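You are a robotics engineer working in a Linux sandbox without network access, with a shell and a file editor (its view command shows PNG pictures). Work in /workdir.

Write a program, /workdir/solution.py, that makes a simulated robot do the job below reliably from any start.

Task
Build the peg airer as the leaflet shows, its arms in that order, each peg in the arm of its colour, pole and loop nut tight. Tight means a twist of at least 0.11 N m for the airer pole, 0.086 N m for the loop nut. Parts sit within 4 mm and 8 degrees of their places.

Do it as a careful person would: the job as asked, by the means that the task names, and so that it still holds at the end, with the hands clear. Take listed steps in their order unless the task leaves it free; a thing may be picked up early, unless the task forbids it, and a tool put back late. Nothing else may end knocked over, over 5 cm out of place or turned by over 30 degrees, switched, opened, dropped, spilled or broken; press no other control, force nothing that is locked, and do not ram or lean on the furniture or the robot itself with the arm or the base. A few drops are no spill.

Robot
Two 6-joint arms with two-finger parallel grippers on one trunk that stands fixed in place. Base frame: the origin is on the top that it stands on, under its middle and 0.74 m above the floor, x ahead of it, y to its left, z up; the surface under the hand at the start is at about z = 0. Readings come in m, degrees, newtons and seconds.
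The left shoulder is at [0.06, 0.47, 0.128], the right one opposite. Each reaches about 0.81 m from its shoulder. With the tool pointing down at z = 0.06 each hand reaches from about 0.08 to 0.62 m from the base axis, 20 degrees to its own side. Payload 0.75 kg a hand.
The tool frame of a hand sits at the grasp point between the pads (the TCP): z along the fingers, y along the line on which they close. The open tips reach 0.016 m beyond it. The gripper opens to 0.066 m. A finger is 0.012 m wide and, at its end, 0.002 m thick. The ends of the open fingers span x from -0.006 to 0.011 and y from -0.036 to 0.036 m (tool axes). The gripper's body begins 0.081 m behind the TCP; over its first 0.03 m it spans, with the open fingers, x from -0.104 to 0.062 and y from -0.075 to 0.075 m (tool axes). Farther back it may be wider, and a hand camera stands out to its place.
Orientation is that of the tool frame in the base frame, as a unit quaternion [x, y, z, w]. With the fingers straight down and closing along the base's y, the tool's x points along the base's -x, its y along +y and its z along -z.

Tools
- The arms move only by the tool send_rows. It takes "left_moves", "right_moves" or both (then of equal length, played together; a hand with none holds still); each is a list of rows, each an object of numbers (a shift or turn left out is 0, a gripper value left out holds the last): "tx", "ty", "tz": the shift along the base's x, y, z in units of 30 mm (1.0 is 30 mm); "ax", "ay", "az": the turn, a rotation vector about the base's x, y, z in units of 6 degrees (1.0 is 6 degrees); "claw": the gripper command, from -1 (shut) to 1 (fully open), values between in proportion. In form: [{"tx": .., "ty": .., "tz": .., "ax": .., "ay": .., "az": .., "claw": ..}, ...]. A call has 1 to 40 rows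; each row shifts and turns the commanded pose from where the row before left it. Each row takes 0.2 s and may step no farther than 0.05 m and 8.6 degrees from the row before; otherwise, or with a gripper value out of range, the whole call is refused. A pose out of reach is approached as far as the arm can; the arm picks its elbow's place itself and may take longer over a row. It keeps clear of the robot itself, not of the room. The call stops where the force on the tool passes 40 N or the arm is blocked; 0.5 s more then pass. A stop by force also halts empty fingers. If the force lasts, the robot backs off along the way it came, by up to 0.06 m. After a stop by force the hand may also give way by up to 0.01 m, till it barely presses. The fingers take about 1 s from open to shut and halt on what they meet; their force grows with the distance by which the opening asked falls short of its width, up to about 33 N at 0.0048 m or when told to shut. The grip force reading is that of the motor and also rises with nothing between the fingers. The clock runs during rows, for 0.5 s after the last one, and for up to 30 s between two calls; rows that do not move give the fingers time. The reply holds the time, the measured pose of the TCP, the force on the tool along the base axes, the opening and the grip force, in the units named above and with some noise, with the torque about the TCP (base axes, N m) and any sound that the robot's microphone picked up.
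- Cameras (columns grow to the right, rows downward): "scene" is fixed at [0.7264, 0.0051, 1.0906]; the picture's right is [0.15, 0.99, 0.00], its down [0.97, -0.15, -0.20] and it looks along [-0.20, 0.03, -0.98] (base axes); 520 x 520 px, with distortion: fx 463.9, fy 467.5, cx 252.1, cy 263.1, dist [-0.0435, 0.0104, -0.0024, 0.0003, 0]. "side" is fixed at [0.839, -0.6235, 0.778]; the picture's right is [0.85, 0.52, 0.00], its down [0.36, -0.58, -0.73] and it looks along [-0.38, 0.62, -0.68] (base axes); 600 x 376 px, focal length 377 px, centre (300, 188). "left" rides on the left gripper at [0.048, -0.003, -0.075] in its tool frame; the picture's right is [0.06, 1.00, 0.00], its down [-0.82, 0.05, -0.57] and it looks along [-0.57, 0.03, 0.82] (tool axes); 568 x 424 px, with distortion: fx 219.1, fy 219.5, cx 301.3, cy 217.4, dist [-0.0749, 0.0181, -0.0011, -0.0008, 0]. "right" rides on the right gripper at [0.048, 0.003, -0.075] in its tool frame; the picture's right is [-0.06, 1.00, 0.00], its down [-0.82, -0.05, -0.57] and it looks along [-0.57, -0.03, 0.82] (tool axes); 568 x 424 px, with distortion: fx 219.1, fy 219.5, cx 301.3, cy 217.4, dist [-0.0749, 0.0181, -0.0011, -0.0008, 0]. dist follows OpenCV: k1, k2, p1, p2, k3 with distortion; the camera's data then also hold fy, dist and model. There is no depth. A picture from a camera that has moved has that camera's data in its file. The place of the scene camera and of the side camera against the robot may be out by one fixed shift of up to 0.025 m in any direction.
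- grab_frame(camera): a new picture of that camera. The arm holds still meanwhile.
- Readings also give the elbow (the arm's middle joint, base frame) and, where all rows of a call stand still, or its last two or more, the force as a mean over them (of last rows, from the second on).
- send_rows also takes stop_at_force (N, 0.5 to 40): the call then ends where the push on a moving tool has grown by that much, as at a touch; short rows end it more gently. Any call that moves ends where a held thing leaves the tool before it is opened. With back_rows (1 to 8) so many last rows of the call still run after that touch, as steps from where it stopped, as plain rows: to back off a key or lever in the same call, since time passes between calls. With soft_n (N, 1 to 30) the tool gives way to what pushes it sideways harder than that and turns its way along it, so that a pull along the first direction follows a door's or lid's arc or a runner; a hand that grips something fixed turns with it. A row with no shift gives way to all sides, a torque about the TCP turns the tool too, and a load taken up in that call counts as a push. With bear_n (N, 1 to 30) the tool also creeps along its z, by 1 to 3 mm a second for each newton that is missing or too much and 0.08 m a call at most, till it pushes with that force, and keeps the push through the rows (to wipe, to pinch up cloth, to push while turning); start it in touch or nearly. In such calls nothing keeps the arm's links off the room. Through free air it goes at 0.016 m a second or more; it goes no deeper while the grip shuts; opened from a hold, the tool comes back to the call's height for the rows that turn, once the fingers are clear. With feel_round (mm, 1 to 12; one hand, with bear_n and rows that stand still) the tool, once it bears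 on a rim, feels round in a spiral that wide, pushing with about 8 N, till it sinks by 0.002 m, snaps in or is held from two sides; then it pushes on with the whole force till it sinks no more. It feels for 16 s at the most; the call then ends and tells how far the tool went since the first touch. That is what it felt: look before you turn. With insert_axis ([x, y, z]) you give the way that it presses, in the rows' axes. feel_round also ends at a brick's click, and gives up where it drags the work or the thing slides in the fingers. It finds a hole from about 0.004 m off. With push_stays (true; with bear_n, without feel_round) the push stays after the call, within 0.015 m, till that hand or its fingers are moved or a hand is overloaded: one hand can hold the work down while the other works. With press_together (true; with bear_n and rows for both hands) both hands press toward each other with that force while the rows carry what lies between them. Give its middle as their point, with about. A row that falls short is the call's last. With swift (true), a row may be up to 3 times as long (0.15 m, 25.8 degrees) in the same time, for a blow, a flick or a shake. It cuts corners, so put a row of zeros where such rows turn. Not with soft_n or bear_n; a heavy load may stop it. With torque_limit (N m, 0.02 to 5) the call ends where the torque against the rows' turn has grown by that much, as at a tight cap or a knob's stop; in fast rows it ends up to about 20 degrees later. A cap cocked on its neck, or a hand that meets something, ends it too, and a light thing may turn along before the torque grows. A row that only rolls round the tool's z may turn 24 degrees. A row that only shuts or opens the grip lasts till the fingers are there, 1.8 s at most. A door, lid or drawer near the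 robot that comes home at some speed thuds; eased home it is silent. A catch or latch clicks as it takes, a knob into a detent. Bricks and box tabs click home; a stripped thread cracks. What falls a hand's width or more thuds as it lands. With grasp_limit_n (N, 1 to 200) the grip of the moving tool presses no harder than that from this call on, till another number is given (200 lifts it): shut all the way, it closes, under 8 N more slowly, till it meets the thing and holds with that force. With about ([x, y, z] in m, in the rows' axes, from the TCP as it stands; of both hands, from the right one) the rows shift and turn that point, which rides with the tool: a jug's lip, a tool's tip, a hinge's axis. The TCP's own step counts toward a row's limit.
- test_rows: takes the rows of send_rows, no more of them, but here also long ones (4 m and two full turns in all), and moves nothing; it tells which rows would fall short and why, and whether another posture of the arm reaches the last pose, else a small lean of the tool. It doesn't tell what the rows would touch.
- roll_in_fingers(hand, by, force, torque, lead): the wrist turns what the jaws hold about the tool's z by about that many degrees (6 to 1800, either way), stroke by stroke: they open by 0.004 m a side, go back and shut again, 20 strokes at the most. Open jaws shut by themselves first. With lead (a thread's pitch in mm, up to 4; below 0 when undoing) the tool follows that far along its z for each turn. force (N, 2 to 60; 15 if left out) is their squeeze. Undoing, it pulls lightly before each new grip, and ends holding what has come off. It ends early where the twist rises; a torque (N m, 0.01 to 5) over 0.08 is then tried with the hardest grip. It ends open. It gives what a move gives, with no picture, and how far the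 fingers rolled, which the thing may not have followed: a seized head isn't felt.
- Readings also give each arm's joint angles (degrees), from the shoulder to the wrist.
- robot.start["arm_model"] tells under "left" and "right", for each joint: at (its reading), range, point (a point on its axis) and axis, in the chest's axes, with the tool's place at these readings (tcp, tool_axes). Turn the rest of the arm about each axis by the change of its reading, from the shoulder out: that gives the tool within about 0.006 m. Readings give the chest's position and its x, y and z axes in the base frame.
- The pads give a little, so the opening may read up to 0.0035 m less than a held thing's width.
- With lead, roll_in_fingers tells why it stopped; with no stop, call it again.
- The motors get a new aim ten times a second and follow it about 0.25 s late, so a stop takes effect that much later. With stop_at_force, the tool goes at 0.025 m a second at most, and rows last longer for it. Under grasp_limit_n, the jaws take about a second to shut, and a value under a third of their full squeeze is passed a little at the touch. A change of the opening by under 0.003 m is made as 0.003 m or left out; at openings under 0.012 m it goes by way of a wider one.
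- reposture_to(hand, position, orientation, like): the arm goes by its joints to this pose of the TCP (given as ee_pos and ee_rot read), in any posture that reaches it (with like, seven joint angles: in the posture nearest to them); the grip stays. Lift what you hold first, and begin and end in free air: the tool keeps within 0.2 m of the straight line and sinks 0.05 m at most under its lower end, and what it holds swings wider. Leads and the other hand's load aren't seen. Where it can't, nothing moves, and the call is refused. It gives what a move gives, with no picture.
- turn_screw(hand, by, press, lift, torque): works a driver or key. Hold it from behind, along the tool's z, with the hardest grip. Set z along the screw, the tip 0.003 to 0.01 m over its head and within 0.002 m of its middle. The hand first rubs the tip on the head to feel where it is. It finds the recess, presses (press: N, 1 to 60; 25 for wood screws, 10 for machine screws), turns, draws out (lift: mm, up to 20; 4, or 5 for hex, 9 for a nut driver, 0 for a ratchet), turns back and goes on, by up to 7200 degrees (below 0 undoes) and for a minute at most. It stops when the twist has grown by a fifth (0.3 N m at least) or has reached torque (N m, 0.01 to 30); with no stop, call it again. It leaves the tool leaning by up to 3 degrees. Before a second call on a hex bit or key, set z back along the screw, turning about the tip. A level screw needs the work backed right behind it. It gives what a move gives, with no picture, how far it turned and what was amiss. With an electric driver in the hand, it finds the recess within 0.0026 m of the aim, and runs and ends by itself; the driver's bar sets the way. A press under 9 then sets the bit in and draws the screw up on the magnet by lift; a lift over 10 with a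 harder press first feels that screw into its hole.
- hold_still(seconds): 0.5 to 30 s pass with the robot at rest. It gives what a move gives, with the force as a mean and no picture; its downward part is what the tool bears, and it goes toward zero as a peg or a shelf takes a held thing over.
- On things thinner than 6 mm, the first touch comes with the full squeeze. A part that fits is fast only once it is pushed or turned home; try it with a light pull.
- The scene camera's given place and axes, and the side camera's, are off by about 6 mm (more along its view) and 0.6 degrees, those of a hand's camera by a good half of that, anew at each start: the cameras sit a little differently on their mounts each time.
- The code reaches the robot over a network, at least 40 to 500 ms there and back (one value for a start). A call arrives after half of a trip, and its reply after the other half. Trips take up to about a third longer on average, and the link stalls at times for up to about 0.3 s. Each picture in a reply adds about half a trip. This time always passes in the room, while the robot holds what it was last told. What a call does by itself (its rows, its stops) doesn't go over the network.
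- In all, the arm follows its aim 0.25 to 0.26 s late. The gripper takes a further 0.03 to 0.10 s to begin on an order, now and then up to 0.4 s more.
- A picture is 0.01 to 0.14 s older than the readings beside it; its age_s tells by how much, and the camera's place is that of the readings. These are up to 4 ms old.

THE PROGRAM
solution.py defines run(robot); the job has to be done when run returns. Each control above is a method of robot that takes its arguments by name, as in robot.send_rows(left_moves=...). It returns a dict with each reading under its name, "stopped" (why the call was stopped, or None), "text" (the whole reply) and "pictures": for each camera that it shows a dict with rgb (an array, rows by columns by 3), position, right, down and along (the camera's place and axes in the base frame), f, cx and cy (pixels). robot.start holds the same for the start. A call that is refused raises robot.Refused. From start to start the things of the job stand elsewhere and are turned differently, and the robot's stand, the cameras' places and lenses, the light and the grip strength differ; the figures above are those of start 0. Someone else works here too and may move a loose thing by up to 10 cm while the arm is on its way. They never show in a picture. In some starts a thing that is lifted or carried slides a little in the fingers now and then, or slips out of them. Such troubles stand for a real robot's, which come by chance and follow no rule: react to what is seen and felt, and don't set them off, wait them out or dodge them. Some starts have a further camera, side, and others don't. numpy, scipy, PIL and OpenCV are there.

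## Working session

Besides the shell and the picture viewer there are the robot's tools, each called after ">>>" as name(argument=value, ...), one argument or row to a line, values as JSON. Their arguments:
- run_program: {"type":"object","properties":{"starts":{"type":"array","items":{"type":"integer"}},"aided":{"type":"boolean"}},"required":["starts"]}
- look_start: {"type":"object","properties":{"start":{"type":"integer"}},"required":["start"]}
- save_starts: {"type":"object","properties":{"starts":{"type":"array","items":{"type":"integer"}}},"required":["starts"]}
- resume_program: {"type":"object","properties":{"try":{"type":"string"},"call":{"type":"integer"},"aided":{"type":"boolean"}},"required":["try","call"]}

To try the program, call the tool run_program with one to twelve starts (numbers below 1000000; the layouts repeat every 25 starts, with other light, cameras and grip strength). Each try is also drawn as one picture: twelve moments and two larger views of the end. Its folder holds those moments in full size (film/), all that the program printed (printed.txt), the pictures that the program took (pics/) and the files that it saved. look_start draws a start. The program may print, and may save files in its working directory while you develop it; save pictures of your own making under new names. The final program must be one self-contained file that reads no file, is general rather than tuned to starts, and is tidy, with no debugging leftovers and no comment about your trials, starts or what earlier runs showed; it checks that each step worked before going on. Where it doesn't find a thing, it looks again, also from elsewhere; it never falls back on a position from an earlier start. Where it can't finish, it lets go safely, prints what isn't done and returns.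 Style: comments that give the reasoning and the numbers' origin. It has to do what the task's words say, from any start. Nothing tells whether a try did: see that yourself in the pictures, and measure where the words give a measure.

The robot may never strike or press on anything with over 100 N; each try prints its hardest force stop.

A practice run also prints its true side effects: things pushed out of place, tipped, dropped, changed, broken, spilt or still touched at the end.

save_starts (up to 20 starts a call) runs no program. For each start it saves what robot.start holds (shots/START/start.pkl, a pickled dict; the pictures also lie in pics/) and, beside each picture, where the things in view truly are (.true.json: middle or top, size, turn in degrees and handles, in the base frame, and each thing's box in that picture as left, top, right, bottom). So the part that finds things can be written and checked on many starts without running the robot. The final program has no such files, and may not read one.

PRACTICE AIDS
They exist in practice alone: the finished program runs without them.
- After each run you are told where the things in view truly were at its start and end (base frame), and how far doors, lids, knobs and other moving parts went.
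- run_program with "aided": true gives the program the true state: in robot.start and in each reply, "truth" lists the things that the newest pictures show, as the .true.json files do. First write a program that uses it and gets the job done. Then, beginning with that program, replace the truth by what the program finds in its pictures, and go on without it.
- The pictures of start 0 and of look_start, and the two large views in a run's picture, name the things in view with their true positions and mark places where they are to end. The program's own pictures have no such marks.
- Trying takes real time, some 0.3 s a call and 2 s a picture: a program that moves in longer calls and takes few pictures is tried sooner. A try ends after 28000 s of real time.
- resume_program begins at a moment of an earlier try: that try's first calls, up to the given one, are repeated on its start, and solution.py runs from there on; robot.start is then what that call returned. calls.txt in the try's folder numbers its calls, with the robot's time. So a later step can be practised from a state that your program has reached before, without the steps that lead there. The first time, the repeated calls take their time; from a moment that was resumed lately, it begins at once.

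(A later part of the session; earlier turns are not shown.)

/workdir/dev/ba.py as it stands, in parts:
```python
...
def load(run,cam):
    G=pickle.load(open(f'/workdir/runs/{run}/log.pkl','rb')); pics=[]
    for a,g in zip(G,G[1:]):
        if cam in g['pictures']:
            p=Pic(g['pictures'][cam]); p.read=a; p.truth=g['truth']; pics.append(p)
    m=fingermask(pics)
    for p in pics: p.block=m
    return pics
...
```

View /workdir/v/a.png

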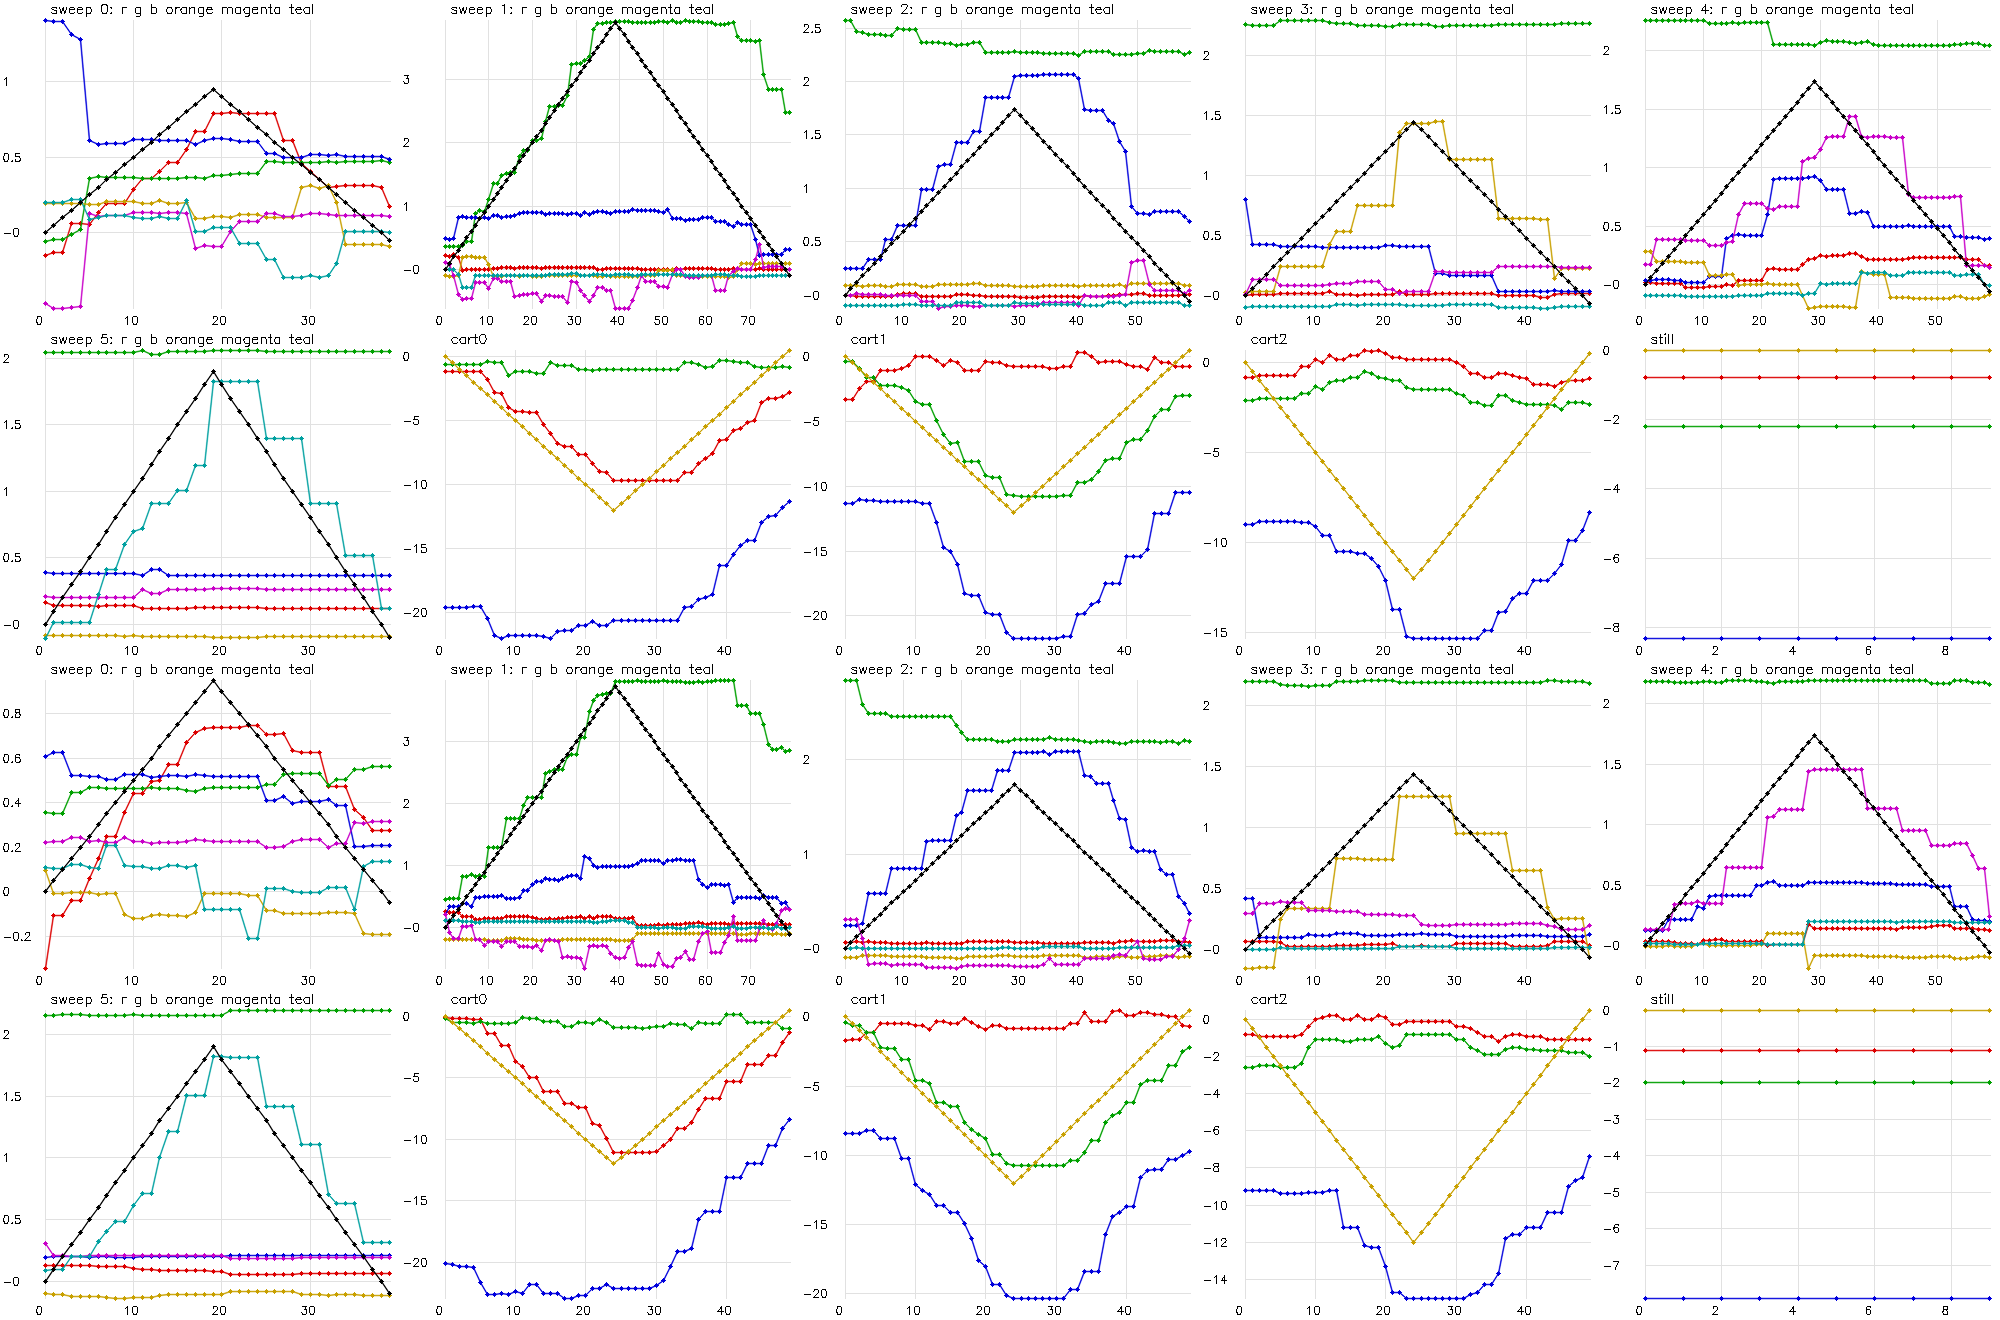

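```bash
cd /workdir; ls; ls dev v | head -80; cat dev/base0.py; cat dev/vis0.py
```

```text
dev
pics
runs
shots
solution.py
start0
v
dev:
ba.py
ba2.py
base0.py
em.py
em2.py
mont.py
plot.py
poses.pkl
tr.py
vis0.py

v:
a.png
b.png
l0.png
l25.png
l50.png
left.png
right.png
scenes.png
side0.png
import numpy as np, pickle, cv2
from scipy.spatial.transform import Rotation as Rot
np.set_printoptions(precision=4, suppress=True, linewidth=200)
DOWN = np.array([[-1.,0,0],[0,1,0],[0,0,-1]])
def rz(d):
    c,s=np.cos(np.radians(d)),np.sin(np.radians(d)); return np.array([[c,-s,0],[s,c,0],[0,0,1]])
def ry(d):
    c,s=np.cos(np.radians(d)),np.sin(np.radians(d)); return np.array([[c,0,s],[0,1,0],[-s,0,c]])
def rx(d):
    c,s=np.cos(np.radians(d)),np.sin(np.radians(d)); return np.array([[1,0,0],[0,c,-s],[0,s,c]])
SH={'left':np.array([0.06,0.47,0.128]),'right':np.array([0.06,-0.47,0.128])}
UP=np.array([0.05955,0,0.3]); FORE=0.3; HAND=0.1997
LO=np.array([-175,-104,2,-175,-105,-175.]); HI=np.array([175,70,178,175,126,175.])
def fk(h,q,full=False):
    R0=rz(q[0]); R1=R0@ry(q[1]); e=SH[h]+R1@UP; R2=R1@ry(q[2]); w=e+R2[:,2]*FORE
    R3=R2@rz(q[3]); R4=R3@ry(q[4]); R=R4@rz(q[5]); p=w+R[:,2]*HAND
    if full: return p,R,[SH[h],SH[h],e,w,w,w],[R0[:,2],R1[:,1],R2[:,1],R3[:,2],R4[:,1],R[:,2]]
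    return p,R
def jac(h,q):
    p,R,P,A=fk(h,q,True)
    return np.array([np.r_[np.cross(a,p-o),a] for o,a in zip(P,A)]).T
def ik(h,p,R,near=None):
    w=p-R[:,2]*HAND-SH[h]; q0=np.degrees(np.arctan2(w[1],w[0])); d=np.linalg.norm(w); a=np.linalg.norm(UP); off=np.degrees(np.arctan2(UP[0],UP[2]))
    c=(d*d-a*a-FORE**2)/(2*a*FORE)
    if c>1: return None
    b=np.arccos(c); q2=np.degrees(b)+off
    q1=np.degrees(np.arctan2(np.hypot(w[0],w[1]),w[2])-np.arctan2(FORE*np.sin(b),a+FORE*np.cos(b)))-off
    M=(rz(q0)@ry(q1+q2)).T@R
    sols=[]
    for s in (1,-1):
        q4=s*np.degrees(np.arccos(np.clip(M[2,2],-1,1))); q3=np.degrees(np.arctan2(s*M[1,2],s*M[0,2])); q5=np.degrees(np.arctan2(s*M[2,1],-s*M[2,0]))
        sols.append(np.array([q0,q1,q2,q3,q4,q5]))
    if near is None: return min(sols,key=lambda q:abs(q[3]))
    return min(sols,key=lambda q:abs(q[3]-near[3]))
def pose(h,p,tilt=0,roll=0,side=0):
    "tool leaning out from the shoulder by tilt, rolled about its z"
    d=np.array(p)-SH[h]; az=np.degrees(np.arctan2(d[1],d[0]))
    return rz(az)@rx(side)@ry(-tilt)@DOWN@rz(roll)
LOG=[]
class H:
    def __init__(s, robot, name):
        s.r=robot; s.n=name; s.last=robot.start
        if name+'_ee_pos' not in s.last: s.last=robot.hold_still(seconds=0.5)
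        s.p=s.pos(); s.R=s.rot(); s.qc=ik(name,s.p,s.R,s.q())
    def pos(s): return np.array(s.last[s.n+'_ee_pos'])
    def rot(s): return Rot.from_quat(s.last[s.n+'_ee_rot']).as_matrix()
    def q(s):
        g=-1 if s.n=='left' else 1
        return np.array(s.last[s.n+'_joint angles'])[[0,1,3,4,5,6]]*[g,1,1,g,1,g]
    def F(s): return np.r_[s.last[s.n+'_ft_force'],s.last[s.n+'_moment']]
    def tau(s): return jac(s.n,s.q()).T@s.F()
    def send(s,poses,claw=None,hold=0,v=True,**kw):
        rows=[]
        for p,R in poses:
            d=p-s.p; rv=Rot.from_matrix(R@s.R.T).as_rotvec(degrees=True)
            row=dict(zip(['tx','ty','tz','ax','ay','az'],map(float,list(d/0.03)+list(rv/6))))
            if claw is not None: row['claw']=claw
            rows.append(row); s.p=p; s.R=R
            q=ik(s.n,p,R,s.qc)
            if q is None: print('UNREACH',p)
            else: s.qc=q
        rows+=[{'tx':0.0}]*hold
        for i in range(0,len(rows),40):
            s.last=s.r.send_rows(**{s.n+'_moves':rows[i:i+40]},**kw)
            LOG.append(dict(s.last,tag='move',hand=s.n,qc=s.qc.copy()))
            if s.last['stopped']: break
        if v: s.say()
        return s.last
    def go(s,p=None,R=None,claw=None,step=0.03,rstep=8,**kw):
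        p=s.p if p is None else np.array(p,float); R=s.R if R is None else R
        d=p-s.p; rv=Rot.from_matrix(R@s.R.T).as_rotvec(degrees=True)
        n=max(1,int(np.ceil(max(np.linalg.norm(d)/step,np.linalg.norm(rv)/rstep))))
        return s.send([(s.p+d*k/n,Rot.from_rotvec(rv*k/n,degrees=True).as_matrix()@s.R) for k in range(1,n+1)],claw,**kw)
    def goq(s,q,claw=None,step=0.03,**kw):
        q=np.array(q,float); n=1
        assert (q>LO).all() and (q<HI).all(),q
        while True:
            P=[fk(s.n,s.qc+(q-s.qc)*k/n) for k in range(n+1)]
            if all(np.linalg.norm(a[0]-b[0])<step and Rot.from_matrix(a[1]@b[1].T).magnitude()<np.radians(8) for a,b in zip(P,P[1:])): break
            n+=1
        return s.send(P[1:],claw,**kw)
    def to(s,p,tilt=0,roll=0,side=0,R=None,**kw):
        p=np.array(p,float)
        q=ik(s.n,p,pose(s.n,p,tilt,roll,side) if R is None else R)
        if q is None or not ((q>LO).all() and (q<HI).all()): print('NO IK',p,tilt,roll,q); return
        return s.goq(q,**kw)
    def grip(s,w,**kw):
        s.last=s.r.send_rows(**{s.n+'_moves':[{'claw':float(np.clip(w/0.033-1,-1,1))}]},**kw); s.say()
    def say(s):
        L=s.last
        print(s.n,'t',L['clock'],'cmd',s.p,'err',((s.pos()-s.p)*1000).round(1),'dq',(s.q()-s.qc).round(2),'tau',s.tau().round(2),'F',L[s.n+'_ft_force'],'w',L[s.n+'_gripper_width'],'g',L[s.n+'_grasp_force'],'q',s.q(),L['stopped'],{k:v for k,v in L.items() if not k.startswith(('left','right','chest','text','pictures','truth','stopped','clock'))})
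def snap(robot,cam,tag=''):
    r=robot.grab_frame(camera=cam); r['tag']=tag or 'pic'; LOG.append(r); return r
def dump(): pickle.dump(LOG,open('log.pkl','wb'))
def qfine(r,h):
    g=-1 if h=='left' else 1
    q=np.array(r[h+'_joint angles'])[[0,1,3,4,5,6]]*[g,1,1,g,1,g]; p,R=fk(h,q); J=jac(h,q)*np.pi/180
    e=np.r_[np.array(r[h+'_ee_pos'])-p,Rot.from_matrix(Rot.from_quat(r[h+'_ee_rot']).as_matrix()@R.T).as_rotvec()]; W=np.r_[[1/1e-4]*3,[1/1e-3]*3]
    return q+np.linalg.lstsq(np.r_[J*W[:,None],np.eye(6)/0.03],np.r_[e*W,np.zeros(6)],rcond=None)[0]
import numpy as np, cv2
from scipy.spatial.transform import Rotation as Rot
from base0 import *
MM=1e-3
def unit(v): return v/np.maximum(np.linalg.norm(v,axis=-1,keepdims=True),1e-12)
def frame(p=(0,0,0),R=np.eye(3)):
    T=np.eye(4); T[:3,:3]=R; T[:3,3]=p; return T
def inv(T): return frame(-T[:3,:3].T@T[:3,3],T[:3,:3].T)
def app(T,P): return np.asarray(P)@T[:3,:3].T+T[:3,3]
def tw(x): return frame(x[:3],cv2.Rodrigues(np.array(x[3:6],float))[0])
class Pic:
    def __init__(s,d):
        s.rgb=d['rgb']; s.im=cv2.GaussianBlur(s.rgb.astype(np.float32),(0,0),0.6)
        u,_,v=np.linalg.svd(np.c_[d['right'],d['down'],d['along']]); s.T0=frame(d['position'],u@v); s.T=s.T0.copy()
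        s.f=np.array([d['f'],d.get('fy',d['f'])]); s.c=np.array([d['cx'],d['cy']]); s.k=np.array(d.get('dist',np.zeros(5)),float)
        s.block=np.zeros(s.rgb.shape[:2],bool)
    def pix(s,C):
        z=np.maximum(C[...,2],1e-3); x=C[...,0]/z; y=C[...,1]/z; r=np.minimum(x*x+y*y,6); k1,k2,p1,p2,k3=s.k
        g=1+r*(k1+r*(k2+r*k3))
        return np.stack([x*g+2*p1*x*y+p2*(r+2*x*x),y*g+p1*(r+2*y*y)+2*p2*x*y],-1)*s.f+s.c
    def project(s,P): return s.pix(app(inv(s.T),P))
    def rays(s,uv):
        K=np.array([[s.f[0],0,s.c[0]],[0,s.f[1],s.c[1]],[0,0,1]])
        n=cv2.undistortPoints(np.asarray(uv,float).reshape(-1,1,2),K,s.k).reshape(-1,2)
        return unit(np.c_[n,np.ones(len(n))])@s.T[:3,:3].T
    def onz(s,uv,z):
        d=s.rays(uv); return s.T[:3,3]+d*((z-s.T[2,3])/d[:,2:3])
    def sample(s,uv,im=None):
        uv=uv.astype(np.float32); return cv2.remap(s.im if im is None else im,uv[...,0],uv[...,1],cv2.INTER_LINEAR,borderMode=cv2.BORDER_REPLICATE)
class Cyl:
    "frustum with optional bore"
    def __init__(s,r,z0,z1,bore=0,r1=None,x=0,y=0,n=36,m=6):
        s.r=r; s.r1=r if r1 is None else r1; s.z0=z0; s.z1=z1; s.bore=bore; s.o=np.array([x,y,0]); s.n=n; s.m=m
    def sd(s,P):
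        P=P-s.o; rho=np.hypot(P[...,0],P[...,1]); z=P[...,2]
        d=np.maximum(rho-(s.r+(s.r1-s.r)*(z-s.z0)/(s.z1-s.z0)),np.maximum(s.z0-z,z-s.z1))
        return np.maximum(d,s.bore-rho) if s.bore else d
    def edges(s,eye):
        a=(np.arange(s.n)+.5)*2*np.pi/s.n; U=np.c_[np.cos(a),np.sin(a),0*a]; Tn=np.c_[-U[:,1],U[:,0],0*a]; Z=np.array([0,0,1.]); sl=(s.r1-s.r)/(s.z1-s.z0)
        out=[]
        for r,z,sg in ((s.r,s.z0,-1),(s.r1,s.z1,1)):
            out.append((s.o+U*r+Z*z,Tn,unit(U-sl*Z),0*U+sg*Z))
            if s.bore: out.append((s.o+U*s.bore+Z*z,Tn,-U,0*U+sg*Z))
        e=eye-s.o; c=np.clip((s.r+sl*(e[2]-s.z0))/np.hypot(e[0],e[1]),-1,1); t=(np.arange(s.m)[:,None]+.5)/s.m
        for sg in (1,-1):
            b=np.arctan2(e[1],e[0])+sg*np.arccos(c); u=np.array([np.cos(b),np.sin(b),0]); P=s.o+u*(s.r+(s.r1-s.r)*t)+Z*(s.z0+(s.z1-s.z0)*t)
            v=unit(eye-P); n=unit(u-sl*Z)
            out.append((P,0*P+unit(Z+sl*u),n+.02*v,n-.02*v))
        return [np.concatenate(x) for x in zip(*out)]
class Box:
    def __init__(s,lo,hi,n=(6,6,6),yaw=0): s.lo=np.array(lo,float); s.hi=np.array(hi,float); s.n=n; s.R=rz(yaw)
    def sd(s,P):
        P=P@s.R; return np.maximum(s.lo-P,P-s.hi).max(-1)
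    def edges(s,eye):
        out=[]; I=np.eye(3); c=(s.lo+s.hi)/2; h=(s.hi-s.lo)/2
        for a in range(3):
            b,d=(a+1)%3,(a+2)%3; t=(np.arange(s.n[a])[:,None]+1)/(s.n[a]+1)*2-1
            for sb in (1,-1):
                for sd in (1,-1):
                    P=c+h*(I[a]*t+sb*I[b]+sd*I[d]); out.append((P,0*P+I[a],0*P+sb*I[b],0*P+sd*I[d]))
        return [np.concatenate(x)@s.R.T for x in zip(*out)]
class Pocket:
    def __init__(s,r0,r1,w,z,yaw): s.c=np.array([[r0,-w,z],[r1,-w,z],[r1,w,z],[r0,w,z]])@rz(yaw).T
    def sd(s,P): return np.ones(P.shape[:-1])
    def edges(s,eye):
        out=[]; t=np.array([[.25],[.42],[.58],[.75]])
        for a,b in zip(s.c,np.roll(s.c,-1,0)):
            P=a+(b-a)*t; T=unit(b-a); out.append((P,0*P+T,0*P+[-T[1],T[0],0],0*P+[0,0,1]))
        return [np.concatenate(x) for x in zip(*out)]
class Loop:
    def __init__(s,R,r,z): s.R=R; s.r=r; s.z=z
    def sd(s,P): return np.hypot(np.hypot(P[...,0],P[...,2]-s.z)-s.R,P[...,1])-s.r
    def edges(s,eye):
        a=(np.arange(32)+.5)*2*np.pi/32; C=np.c_[s.R*np.cos(a),0*a,s.z+s.R*np.sin(a)]; T=np.c_[-np.sin(a),0*a,np.cos(a)]; v=unit(eye-C); n=unit(np.cross(T,v))
        return [np.concatenate(x) for x in zip(*[(C+g*s.r*n,T,g*n+.1*v,g*n-.1*v) for g in (1,-1)])]
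class Body:
    def __init__(s,name,solids,colour,T): s.name=name; s.solids=solids; s.colour=colour; s.T=T
    def sd(s,P): return np.min([q.sd(P) for q in s.solids],0)
    def edges(s,eye):
        E=[q.edges(eye) for q in s.solids]
        return [np.concatenate(x) for x in zip(*E)]+[np.concatenate([np.full(len(e[0]),isinstance(q,Pocket)) for q,e in zip(s.solids,E)])]
STEPS=np.r_[0,1,2,3.5,5,7,10:40:3,40:160:6]*MM
def visible(b,pic,others):
    eye=app(inv(b.T),pic.T[:3,3]); P,T,A,B,pocket=b.edges(eye); v=unit(eye-P)
    fa=(A*v).sum(1)>0; fb=(B*v).sum(1)>0
    I=np.flatnonzero((fa!=fb)|(pocket&fb))
    uv=pic.project(app(b.T,P[I])); h,w=pic.block.shape
    ok=(uv>3).all(1)&(uv<[w-4,h-4]).all(1)&(app(inv(pic.T)@b.T,P[I])[:,2]>0.02); I=I[ok]; uv=uv[ok]
    I=I[~pic.block[uv[:,1].astype(int),uv[:,0].astype(int)]]
    out=unit(np.cross(T,v)); out*=np.sign((out*np.where(pocket[:,None],A,A+B)).sum(1,keepdims=True))
    S=P+np.where(pocket[:,None],B,out)*0.3*MM
    ray=S[I,None]+v[I,None]*STEPS[:,None]; ok=b.sd(ray).min(1)>0
    for o in others:
        if o is not b and np.linalg.norm(o.T[:3,3]-b.T[:3,3])<0.25: ok&=o.sd(app(inv(o.T)@b.T,ray[:,2:])).min(1)>-0.2*MM
    I=I[ok]
    I=I[(b.sd(S[I,None]-v[I,None]*STEPS[:,None]).min(1)>0)|pocket[I]]
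    return I,out[I]
HUE={'red':(358,),'yellow':(50,),'green':(125,),'blue':(215,),'pink':(335,),'slate':(208,)}
def like(c,rgb):
    r,g,b=np.moveaxis(rgb+6,-1,0); s=r+g+b
    if c=='red': return (r-np.maximum(g,b)-np.maximum(g-b,0))/s*3
    if c=='yellow': return (np.minimum(g,r)-b-.8*np.abs(r-g))/s*4
    if c=='green': return (g-np.maximum(r,b))/s*4
    if c=='blue': return (b-r)/s*3
    if c=='slate': return (b-r)/s*6
    if c=='pink': return (np.minimum((r-g)*.5,b-g))/s*20
    if c=='white': return np.log(np.minimum(r,b))*1.5
    if c=='tray': return (b-r)/s*5
def measure(pic,uv,n,colour,R):
    s=np.arange(-R-2,R+2.01,0.5); t=np.c_[-n[:,1],n[:,0]]
    prof=np.mean([pic.sample(uv[:,None]+n[:,None]*s[:,None]+t[:,None]*k) for k in (-1,0,1)],0)
    g=np.linalg.norm(prof[:,2:]-prof[:,:-2],axis=2)[:,2:-2]
    L=like(colour,prof); pol=np.clip(L[:,:-8]-L[:,8:],0,1)
    a,m,c=g[:,:-2],g[:,1:-1],g[:,2:]; s=s[4:-4]
    sc=(m>=a)*(m>c)*m/(m+10)*pol*np.exp(-.5*(s/R)**2)
    k=sc.argmax(1); i=np.arange(len(k)); a,m,c=a[i,k],m[i,k],c[i,k]
    return s[k]+0.25*np.clip((c-a)/np.maximum(2*m-a-c,1e-6),-1,1),sc[i,k]
def normals(pic,b,P,T,out):
    uv=pic.project(app(b.T,P)); t=unit(pic.project(app(b.T,P+T*1e-4))-uv); n=np.c_[-t[:,1],t[:,0]]
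    return uv,n*np.sign(((pic.project(app(b.T,P+out*1e-4))-uv)*n).sum(1,keepdims=True))
def observe(pic,bodies,R,allb=None):
    O=[]
    for b in bodies:
        if b.colour is None: continue
        I,out=visible(b,pic,allb or bodies)
        if len(I)==0: continue
        P,T=[x[I] for x in b.edges(app(inv(b.T),pic.T[:3,3]))[:2]]
        uv,n=normals(pic,b,P,T,out); d,w=measure(pic,uv,n,b.colour,R)
        O.append(dict(b=b,I=I,P=P,uv=uv,n=n,hit=uv+n*d[:,None],w=w))
    return O
def draw(pic,O,sc=2):
    im=cv2.resize(pic.rgb[:,:,::-1],None,fx=sc,fy=sc,interpolation=cv2.INTER_CUBIC)
    for o in O:
        for p,w in zip(o['uv'],o['w']): cv2.circle(im,tuple(np.round(((p+.5)*sc-.5)*16).astype(int)),16,(0,0,0) if w>0.1 else (255,0,255),-1,cv2.LINE_AA,4)
    return im
```

View /workdir/start0/pics/000_scene.png

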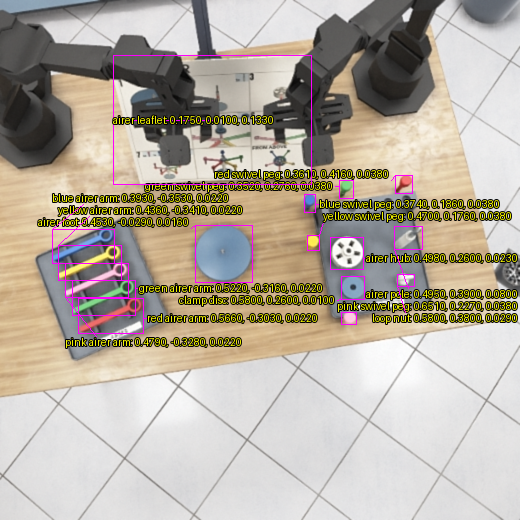

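View /workdir/start0/pics/000_side.png

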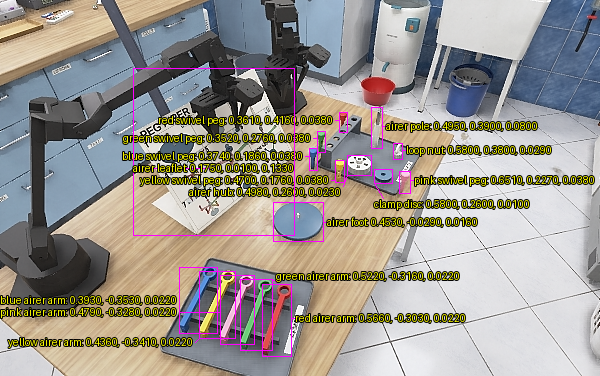

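```bash
cd /workdir; cat dev/ba.py; cat dev/tr.py; cat dev/mont.py; cat dev/plot.py; python3 -c "
import json
d=json.load(open('shots/0/pics/000_scene.true.json'))
print(json.dumps(d)[:3500])"; ls shots/0/pics; ls runs
```

```text
import sys; sys.path.insert(0,'/workdir/dev')
from vis0 import *; from mont import *
G0=dict(aw=5,ah=14,ar=14.5,ab=9.8,arh=14,at=13,hubr=36,hubh=24,bossr=12,hubb=7,p0=16,p1=29.5,pw=5.3,discr=26,discb=7,poler=11,poleh=90,spr=6,sph=140,nutr=13,nuth=14,lR=15.5,lr=3.5,lz=31,
 pegh=64,pegn=9,pegnh=50,footr=68,footh=10,tx=120,ty=135,th=10,tr=15,rx=-110,rw=16,rl=118,rt=5,rp=5,rh=74)
def shapes(g):
    g={k:v*MM for k,v in g.items()}; m=MM
    S={}
    S['arm']=[Box([-74.5*m,-g['aw'],32*m-g['ah']],[74.5*m-g['ar']-g['ab']-2*m,g['aw'],32*m],(24,3,3)),Box([-74.5*m,-g['aw'],0],[-74.5*m+g['at'],g['aw'],32*m],(3,3,6)),Cyl(g['ar'],32*m-g['arh'],32*m,g['ab'],x=74.5*m-g['ar'],n=28,m=3)]
    S['hub']=[Cyl(g['hubr'],0,g['hubh'],n=48),Cyl(g['bossr'],g['hubh'],37*m)]+[Pocket(g['p0'],g['p1'],g['pw'],g['hubh'],72*k) for k in range(5)]
    S['disc']=[Cyl(g['discr'],0,12*m,g['discb'],m=3)]
    S['pole']=[Cyl(g['poler'],0,g['poleh'],m=20,n=20)]
    S['spindle']=[Cyl(g['spr'],g['poleh'],152*m,m=20)]
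    S['nut']=[Cyl(g['nutr'],0,g['nuth'],m=3),Loop(g['lR'],g['lr'],g['lz'])]
    S['peg']=[Cyl(13*m,g['pegh'],74.5*m,m=3),Cyl(g['pegn'],g['pegnh'],g['pegh'],m=3,n=2)]
    S['legs']=[Cyl(6*m,0,g['pegnh'],r1=9*m)]
    S['foot']=[Cyl(g['footr'],0,g['footh'],n=72,m=1)]
    S['tray']=[Box([-g['tx'],-g['ty'],0],[g['tx'],g['ty'],g['th']],(14,14,1))]
    S['rack']=[Box([-g['rl'],-g['rx']-g['rw'],g['rh']-g['rt']],[g['rl'],-g['rx']+g['rw'],g['rh']])]
    return S
def make(truth):
    B=[]
    for t in truth:
        n=t['name']; T=frame(t['centre'][:2]+[t['foot_top_z'][0]],rz(t['yaw']))
        for key,kind,col in (('airer arm','arm',n.split()[0]),('hub','hub','white'),('disc','disc','slate'),('pole','pole','white'),('pole','spindle',None),('nut','nut','white'),('peg','peg',n.split()[0]),('peg','legs',None),('foot','foot','slate'),('parts tray','rack',None)):
            if n.endswith(key): b=Body(n+kind,None,col,T@frame(R=rz(HUBYAW if kind=='hub' else 0))); b.kind=kind; B.append(b)
    return B
HUBYAW=-18
def setshape(B,g):
    S=shapes(g)
    for b in B: b.solids=S[b.kind]
def fingermask(pics):
    m=np.percentile([p.rgb.max(2) for p in pics],85,axis=0)<125
    m=cv2.morphologyEx(m.astype(np.uint8),cv2.MORPH_CLOSE,np.ones((15,15)))
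    return cv2.dilate(m,np.ones((9,9)))>0
def coarse(pic,B,span=30):
    O=observe(pic,B,2); best=None
    S=0; d=np.stack(np.meshgrid(np.arange(-span,span+1,1.5),np.arange(-span,span+1,1.5)),-1).reshape(-1,2)
    res=[]
    Ls={o['b'].colour:like(o['b'].colour,pic.im) for o in O}
    for a in (-3,0,3):
        S=0
        for o in O:
            uv=(o['uv'][::2]-pic.c)@rz(a)[:2,:2].T+pic.c; n=o['n'][::2]; L=Ls[o['b'].colour]
            S=S+np.clip(pic.sample(uv[:,None]+d-2.5*n[:,None],L)-pic.sample(uv[:,None]+d+2.5*n[:,None],L),-.5,.7).sum(0)
        res.append((S.max(),a,d[S.argmax()]))
    _,a,dd=max(res,key=lambda r:r[0])
    pic.T=pic.T@tw([0,0,0,0,0,-np.radians(a)])@tw([0,0,0,dd[1]/240,-dd[0]/240,0])
def fitcam(pic,B,Rs=(10,8,6,4,3,2)):
    for R in Rs:
        O=observe(pic,B,R)
        if not O: return O
        P=np.concatenate([app(o['b'].T,o['P']) for o in O]); n,hit,w=[np.concatenate([o[k] for o in O]) for k in ('n','hit','w')]
        for it in range(4):
            f=lambda x:((pic.pix(app(inv(pic.T@tw(x)),P))-hit)*n).sum(1)
            r=f(np.zeros(6)); J=np.array([(f(e*1e-5)-r)/1e-5 for e in np.eye(6)]).T; W=w/(1+(r/(R/4))**2)
            H=J.T@(J*W[:,None]); x=-np.linalg.solve(H+np.diag([1e5]*3+[2e3]*3),J.T@(W*r)); pic.T=pic.T@tw(x)
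    pic.H=H; pic.rms=np.sqrt((W*r*r).sum()/W.sum()); pic.fit=W.sum()/len(W)
    return observe(pic,B,2)
def load(run,cam):
    G=pickle.load(open(f'/workdir/runs/{run}/log.pkl','rb')); pics=[]
    for a,g in zip(G,G[1:]):
        if cam in g['pictures']:
            p=Pic(g['pictures'][cam]); p.read=a; p.truth=g['truth']; pics.append(p)
    m=fingermask(pics)
    for p in pics: p.block=m
    return pics
if __name__=='__main__':
    from tr import truth
    tt=list(truth(0).values())+[dict(name='airer parts tray',centre=[.51,.32,0],yaw=90,foot_top_z=[0,0])]
    B=make(tt); setshape(B,G0)
    for cam,idx in (('right',(0,2,6,9)),('left',(0,2,3,17))):
        pics=load('006_start0',cam); ims=[]
        for i in idx:
            p=pics[i]; coarse(p,B); O=fitcam(p,B); ims.append(draw(p,O))
            D=inv(p.T0)@p.T; print(i,p.rms,p.fit,D[:3,3]*1e3,Rot.from_matrix(D[:3,:3]).as_rotvec(degrees=True))
        mont([i[:700,150:1050] for i in ims],2,f'/workdir/v/{cam}.png')
import json,glob
def truth(i):
    T={}
    for f in glob.glob(f'/workdir/shots/{i}/pics/*.true.json'):
        for t in json.load(open(f))['things']: T[t['name']]=t
    return T
import sys, cv2, numpy as np
def mont(ims, cols, out=None, scale=1.0, labels=None):
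    h=max(i.shape[0] for i in ims); w=max(i.shape[1] for i in ims)
    rows=(len(ims)+cols-1)//cols
    M=np.zeros((rows*h,cols*w,3),np.uint8)
    for k,i in enumerate(ims):
        if i.ndim==2: i=cv2.cvtColor(i,cv2.COLOR_GRAY2BGR)
        M[(k//cols)*h:(k//cols)*h+i.shape[0],(k%cols)*w:(k%cols)*w+i.shape[1]]=i
        if labels: cv2.putText(M,str(labels[k]),((k%cols)*w+3,(k//cols)*h+16),0,0.55,(0,0,255),2)
    if scale!=1: M=cv2.resize(M,None,fx=scale,fy=scale,interpolation=cv2.INTER_AREA if scale<1 else cv2.INTER_CUBIC)
    if out: cv2.imwrite(out,M)
    return M
if __name__=='__main__':
    out=sys.argv[1]; cols=int(sys.argv[2]); sc=float(sys.argv[3])
    mont([cv2.imread(f) for f in sys.argv[4:]],cols,out,sc,[f.split('/')[-1][:-4] for f in sys.argv[4:]])
import cv2, numpy as np
COL=[(0,0,220),(0,160,0),(220,0,0),(0,160,200),(200,0,200),(160,160,0),(0,0,0),(120,120,120)]
def plot(series,w=520,h=360,title='',dots=True,line=True,eq=False):
    im=np.full((h,w,3),255,np.uint8)
    X=np.concatenate([np.array(s[0],float) for s in series]); Y=np.concatenate([np.array(s[1],float) for s in series])
    x0,x1,y0,y1=np.nanmin(X),np.nanmax(X)+1e-9,np.nanmin(Y),np.nanmax(Y)+1e-9
    f=lambda x,y:(int(45+(x-x0)/(x1-x0)*(w-55)),int(h-22-(y-y0)/(y1-y0)*(h-42)))
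    def ticks(a,b):
        s=10**np.floor(np.log10((b-a)/3)); s*= 1 if (b-a)/s<8 else 2 if (b-a)/s<16 else 5
        return np.arange(np.ceil(a/s)*s,b,s)
    for t in ticks(x0,x1): cv2.line(im,f(t,y0),f(t,y1),(225,)*3); cv2.putText(im,'%g'%round(t,6),(f(t,y0)[0]-10,h-6),0,0.38,(0,0,0))
    for t in ticks(y0,y1): cv2.line(im,f(x0,t),f(x1,t),(225,)*3); cv2.putText(im,'%g'%round(t,6),(2,f(x0,t)[1]+4),0,0.38,(0,0,0))
    for k,s in enumerate(series):
        P=[f(x,y) for x,y in zip(s[0],s[1]) if np.isfinite(x+y)]
        if line:
            for a,b in zip(P,P[1:]): cv2.line(im,a,b,COL[k%8],1,cv2.LINE_AA)
        if dots:
            for a in P: cv2.circle(im,a,2,COL[k%8],-1)
    cv2.putText(im,title,(50,13),0,0.45,(0,0,0))
    return im
{"time_s": 0.0, "things": [{"name": "airer foot", "centre": [0.453, -0.029, 0.016], "size": [0.136, 0.136, 0.032], "yaw": 98.0, "tilt": 0, "foot_top_z": [0.0, 0.032], "box": [195, 225, 252, 282]}, {"name": "airer hub", "centre": [0.498, 0.26, 0.023], "size": [0.071, 0.072, 0.037], "yaw": 90.0, "tilt": 0, "foot_top_z": [0.004, 0.041], "box": [330, 237, 363, 269]}, {"name": "red airer arm", "centre": [0.566, -0.303, 0.022], "size": [0.149, 0.029, 0.032], "yaw": 106.0, "tilt": 0, "foot_top_z": [0.006, 0.038], "box": [78, 298, 143, 333]}, {"name": "red swivel peg", "centre": [0.361, 0.416, 0.038], "size": [0.026, 0.026, 0.076], "yaw": 125.0, "tilt": 0, "foot_top_z": [0.0, 0.076], "box": [395, 175, 412, 193]}, {"name": "yellow airer arm", "centre": [0.436, -0.341, 0.022], "size": [0.149, 0.029, 0.032], "yaw": 106.0, "tilt": 0, "foot_top_z": [0.006, 0.038], "box": [58, 245, 121, 280]}, {"name": "yellow swivel peg", "centre": [0.47, 0.176, 0.038], "size": [0.026, 0.026, 0.076], "yaw": -161.0, "tilt": 0, "foot_top_z": [0.0, 0.076], "box": [307, 235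, 319, 250]}, {"name": "green airer arm", "centre": [0.522, -0.316, 0.022], "size": [0.149, 0.029, 0.032], "yaw": 106.0, "tilt": 0, "foot_top_z": [0.006, 0.038], "box": [72, 280, 135, 315]}, {"name": "green swivel peg", "centre": [0.352, 0.276, 0.038], "size": [0.026, 0.026, 0.076], "yaw": -100.0, "tilt": 0, "foot_top_z": [0.0, 0.076], "box": [339, 180, 353, 198]}, {"name": "blue airer arm", "centre": [0.393, -0.353, 0.022], "size": [0.149, 0.029, 0.032], "yaw": 106.0, "tilt": 0, "foot_top_z": [0.006, 0.038], "box": [52, 229, 114, 263]}, {"name": "blue swivel peg", "centre": [0.374, 0.186, 0.038], "size": [0.026, 0.026, 0.076], "yaw": 95.0, "tilt": 0, "foot_top_z": [0.0, 0.076], "box": [304, 194, 315, 212]}, {"name": "pink airer arm", "centre": [0.479, -0.328, 0.022], "size": [0.149, 0.029, 0.032], "yaw": 106.0, "tilt": 0, "foot_top_z": [0.006, 0.038], "box": [65, 263, 128, 297]}, {"name": "pink swivel peg", "centre": [0.651, 0.227, 0.038], "size": [0.026, 0.026, 0.076], "yaw": 109.0, "tilt": 0, "foot_top_z": [0.0, 0.076], "box": [341, 312, 356, 324]}, {"name": "clamp disc", "centre": [0.58, 0.26, 0.01], "size": [0.054, 0.051, 0.012], "yaw": 90.0, "tilt": 0, "foot_top_z": [0.004, 0.016], "box": [341, 276, 364, 299]}, {"name": "airer pole", "centre": [0.495, 0.39, 0.08], "size": [0.022, 0.022, 0.152], "yaw": 90.0, "tilt": 0, "foot_top_z": [0.004, 0.156], "box": [394, 226, 422, 249]}, {"name": "loop nut", "centre": [0.58, 0.38, 0.029], "size": [0.039, 0.026, 0.05], "yaw": 90.0, "tilt": 0, "foot_top_z": [0.004, 0.054], "box": [397, 274, 414, 286]}, {"name": "airer leaflet", "centre": [0.175, 0.01, 0.133], "size": [0.42, 0.193, 0.265], "yaw": 84.0, "tilt": 0, "foot_top_z": [0.0, 0.265], "box": [113, 55, 311, 184]}]}
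000_left.json
000_left.png
000_left.true.json
000_right.json
000_right.png
000_right.true.json
000_scene.json
000_scene.png
000_scene.true.json
000_side.json
000_side.png
000_side.true.json
003_start0
004_start0
005_start0
006_start0
006_start25
006_start50
007_start0
007_start1
```

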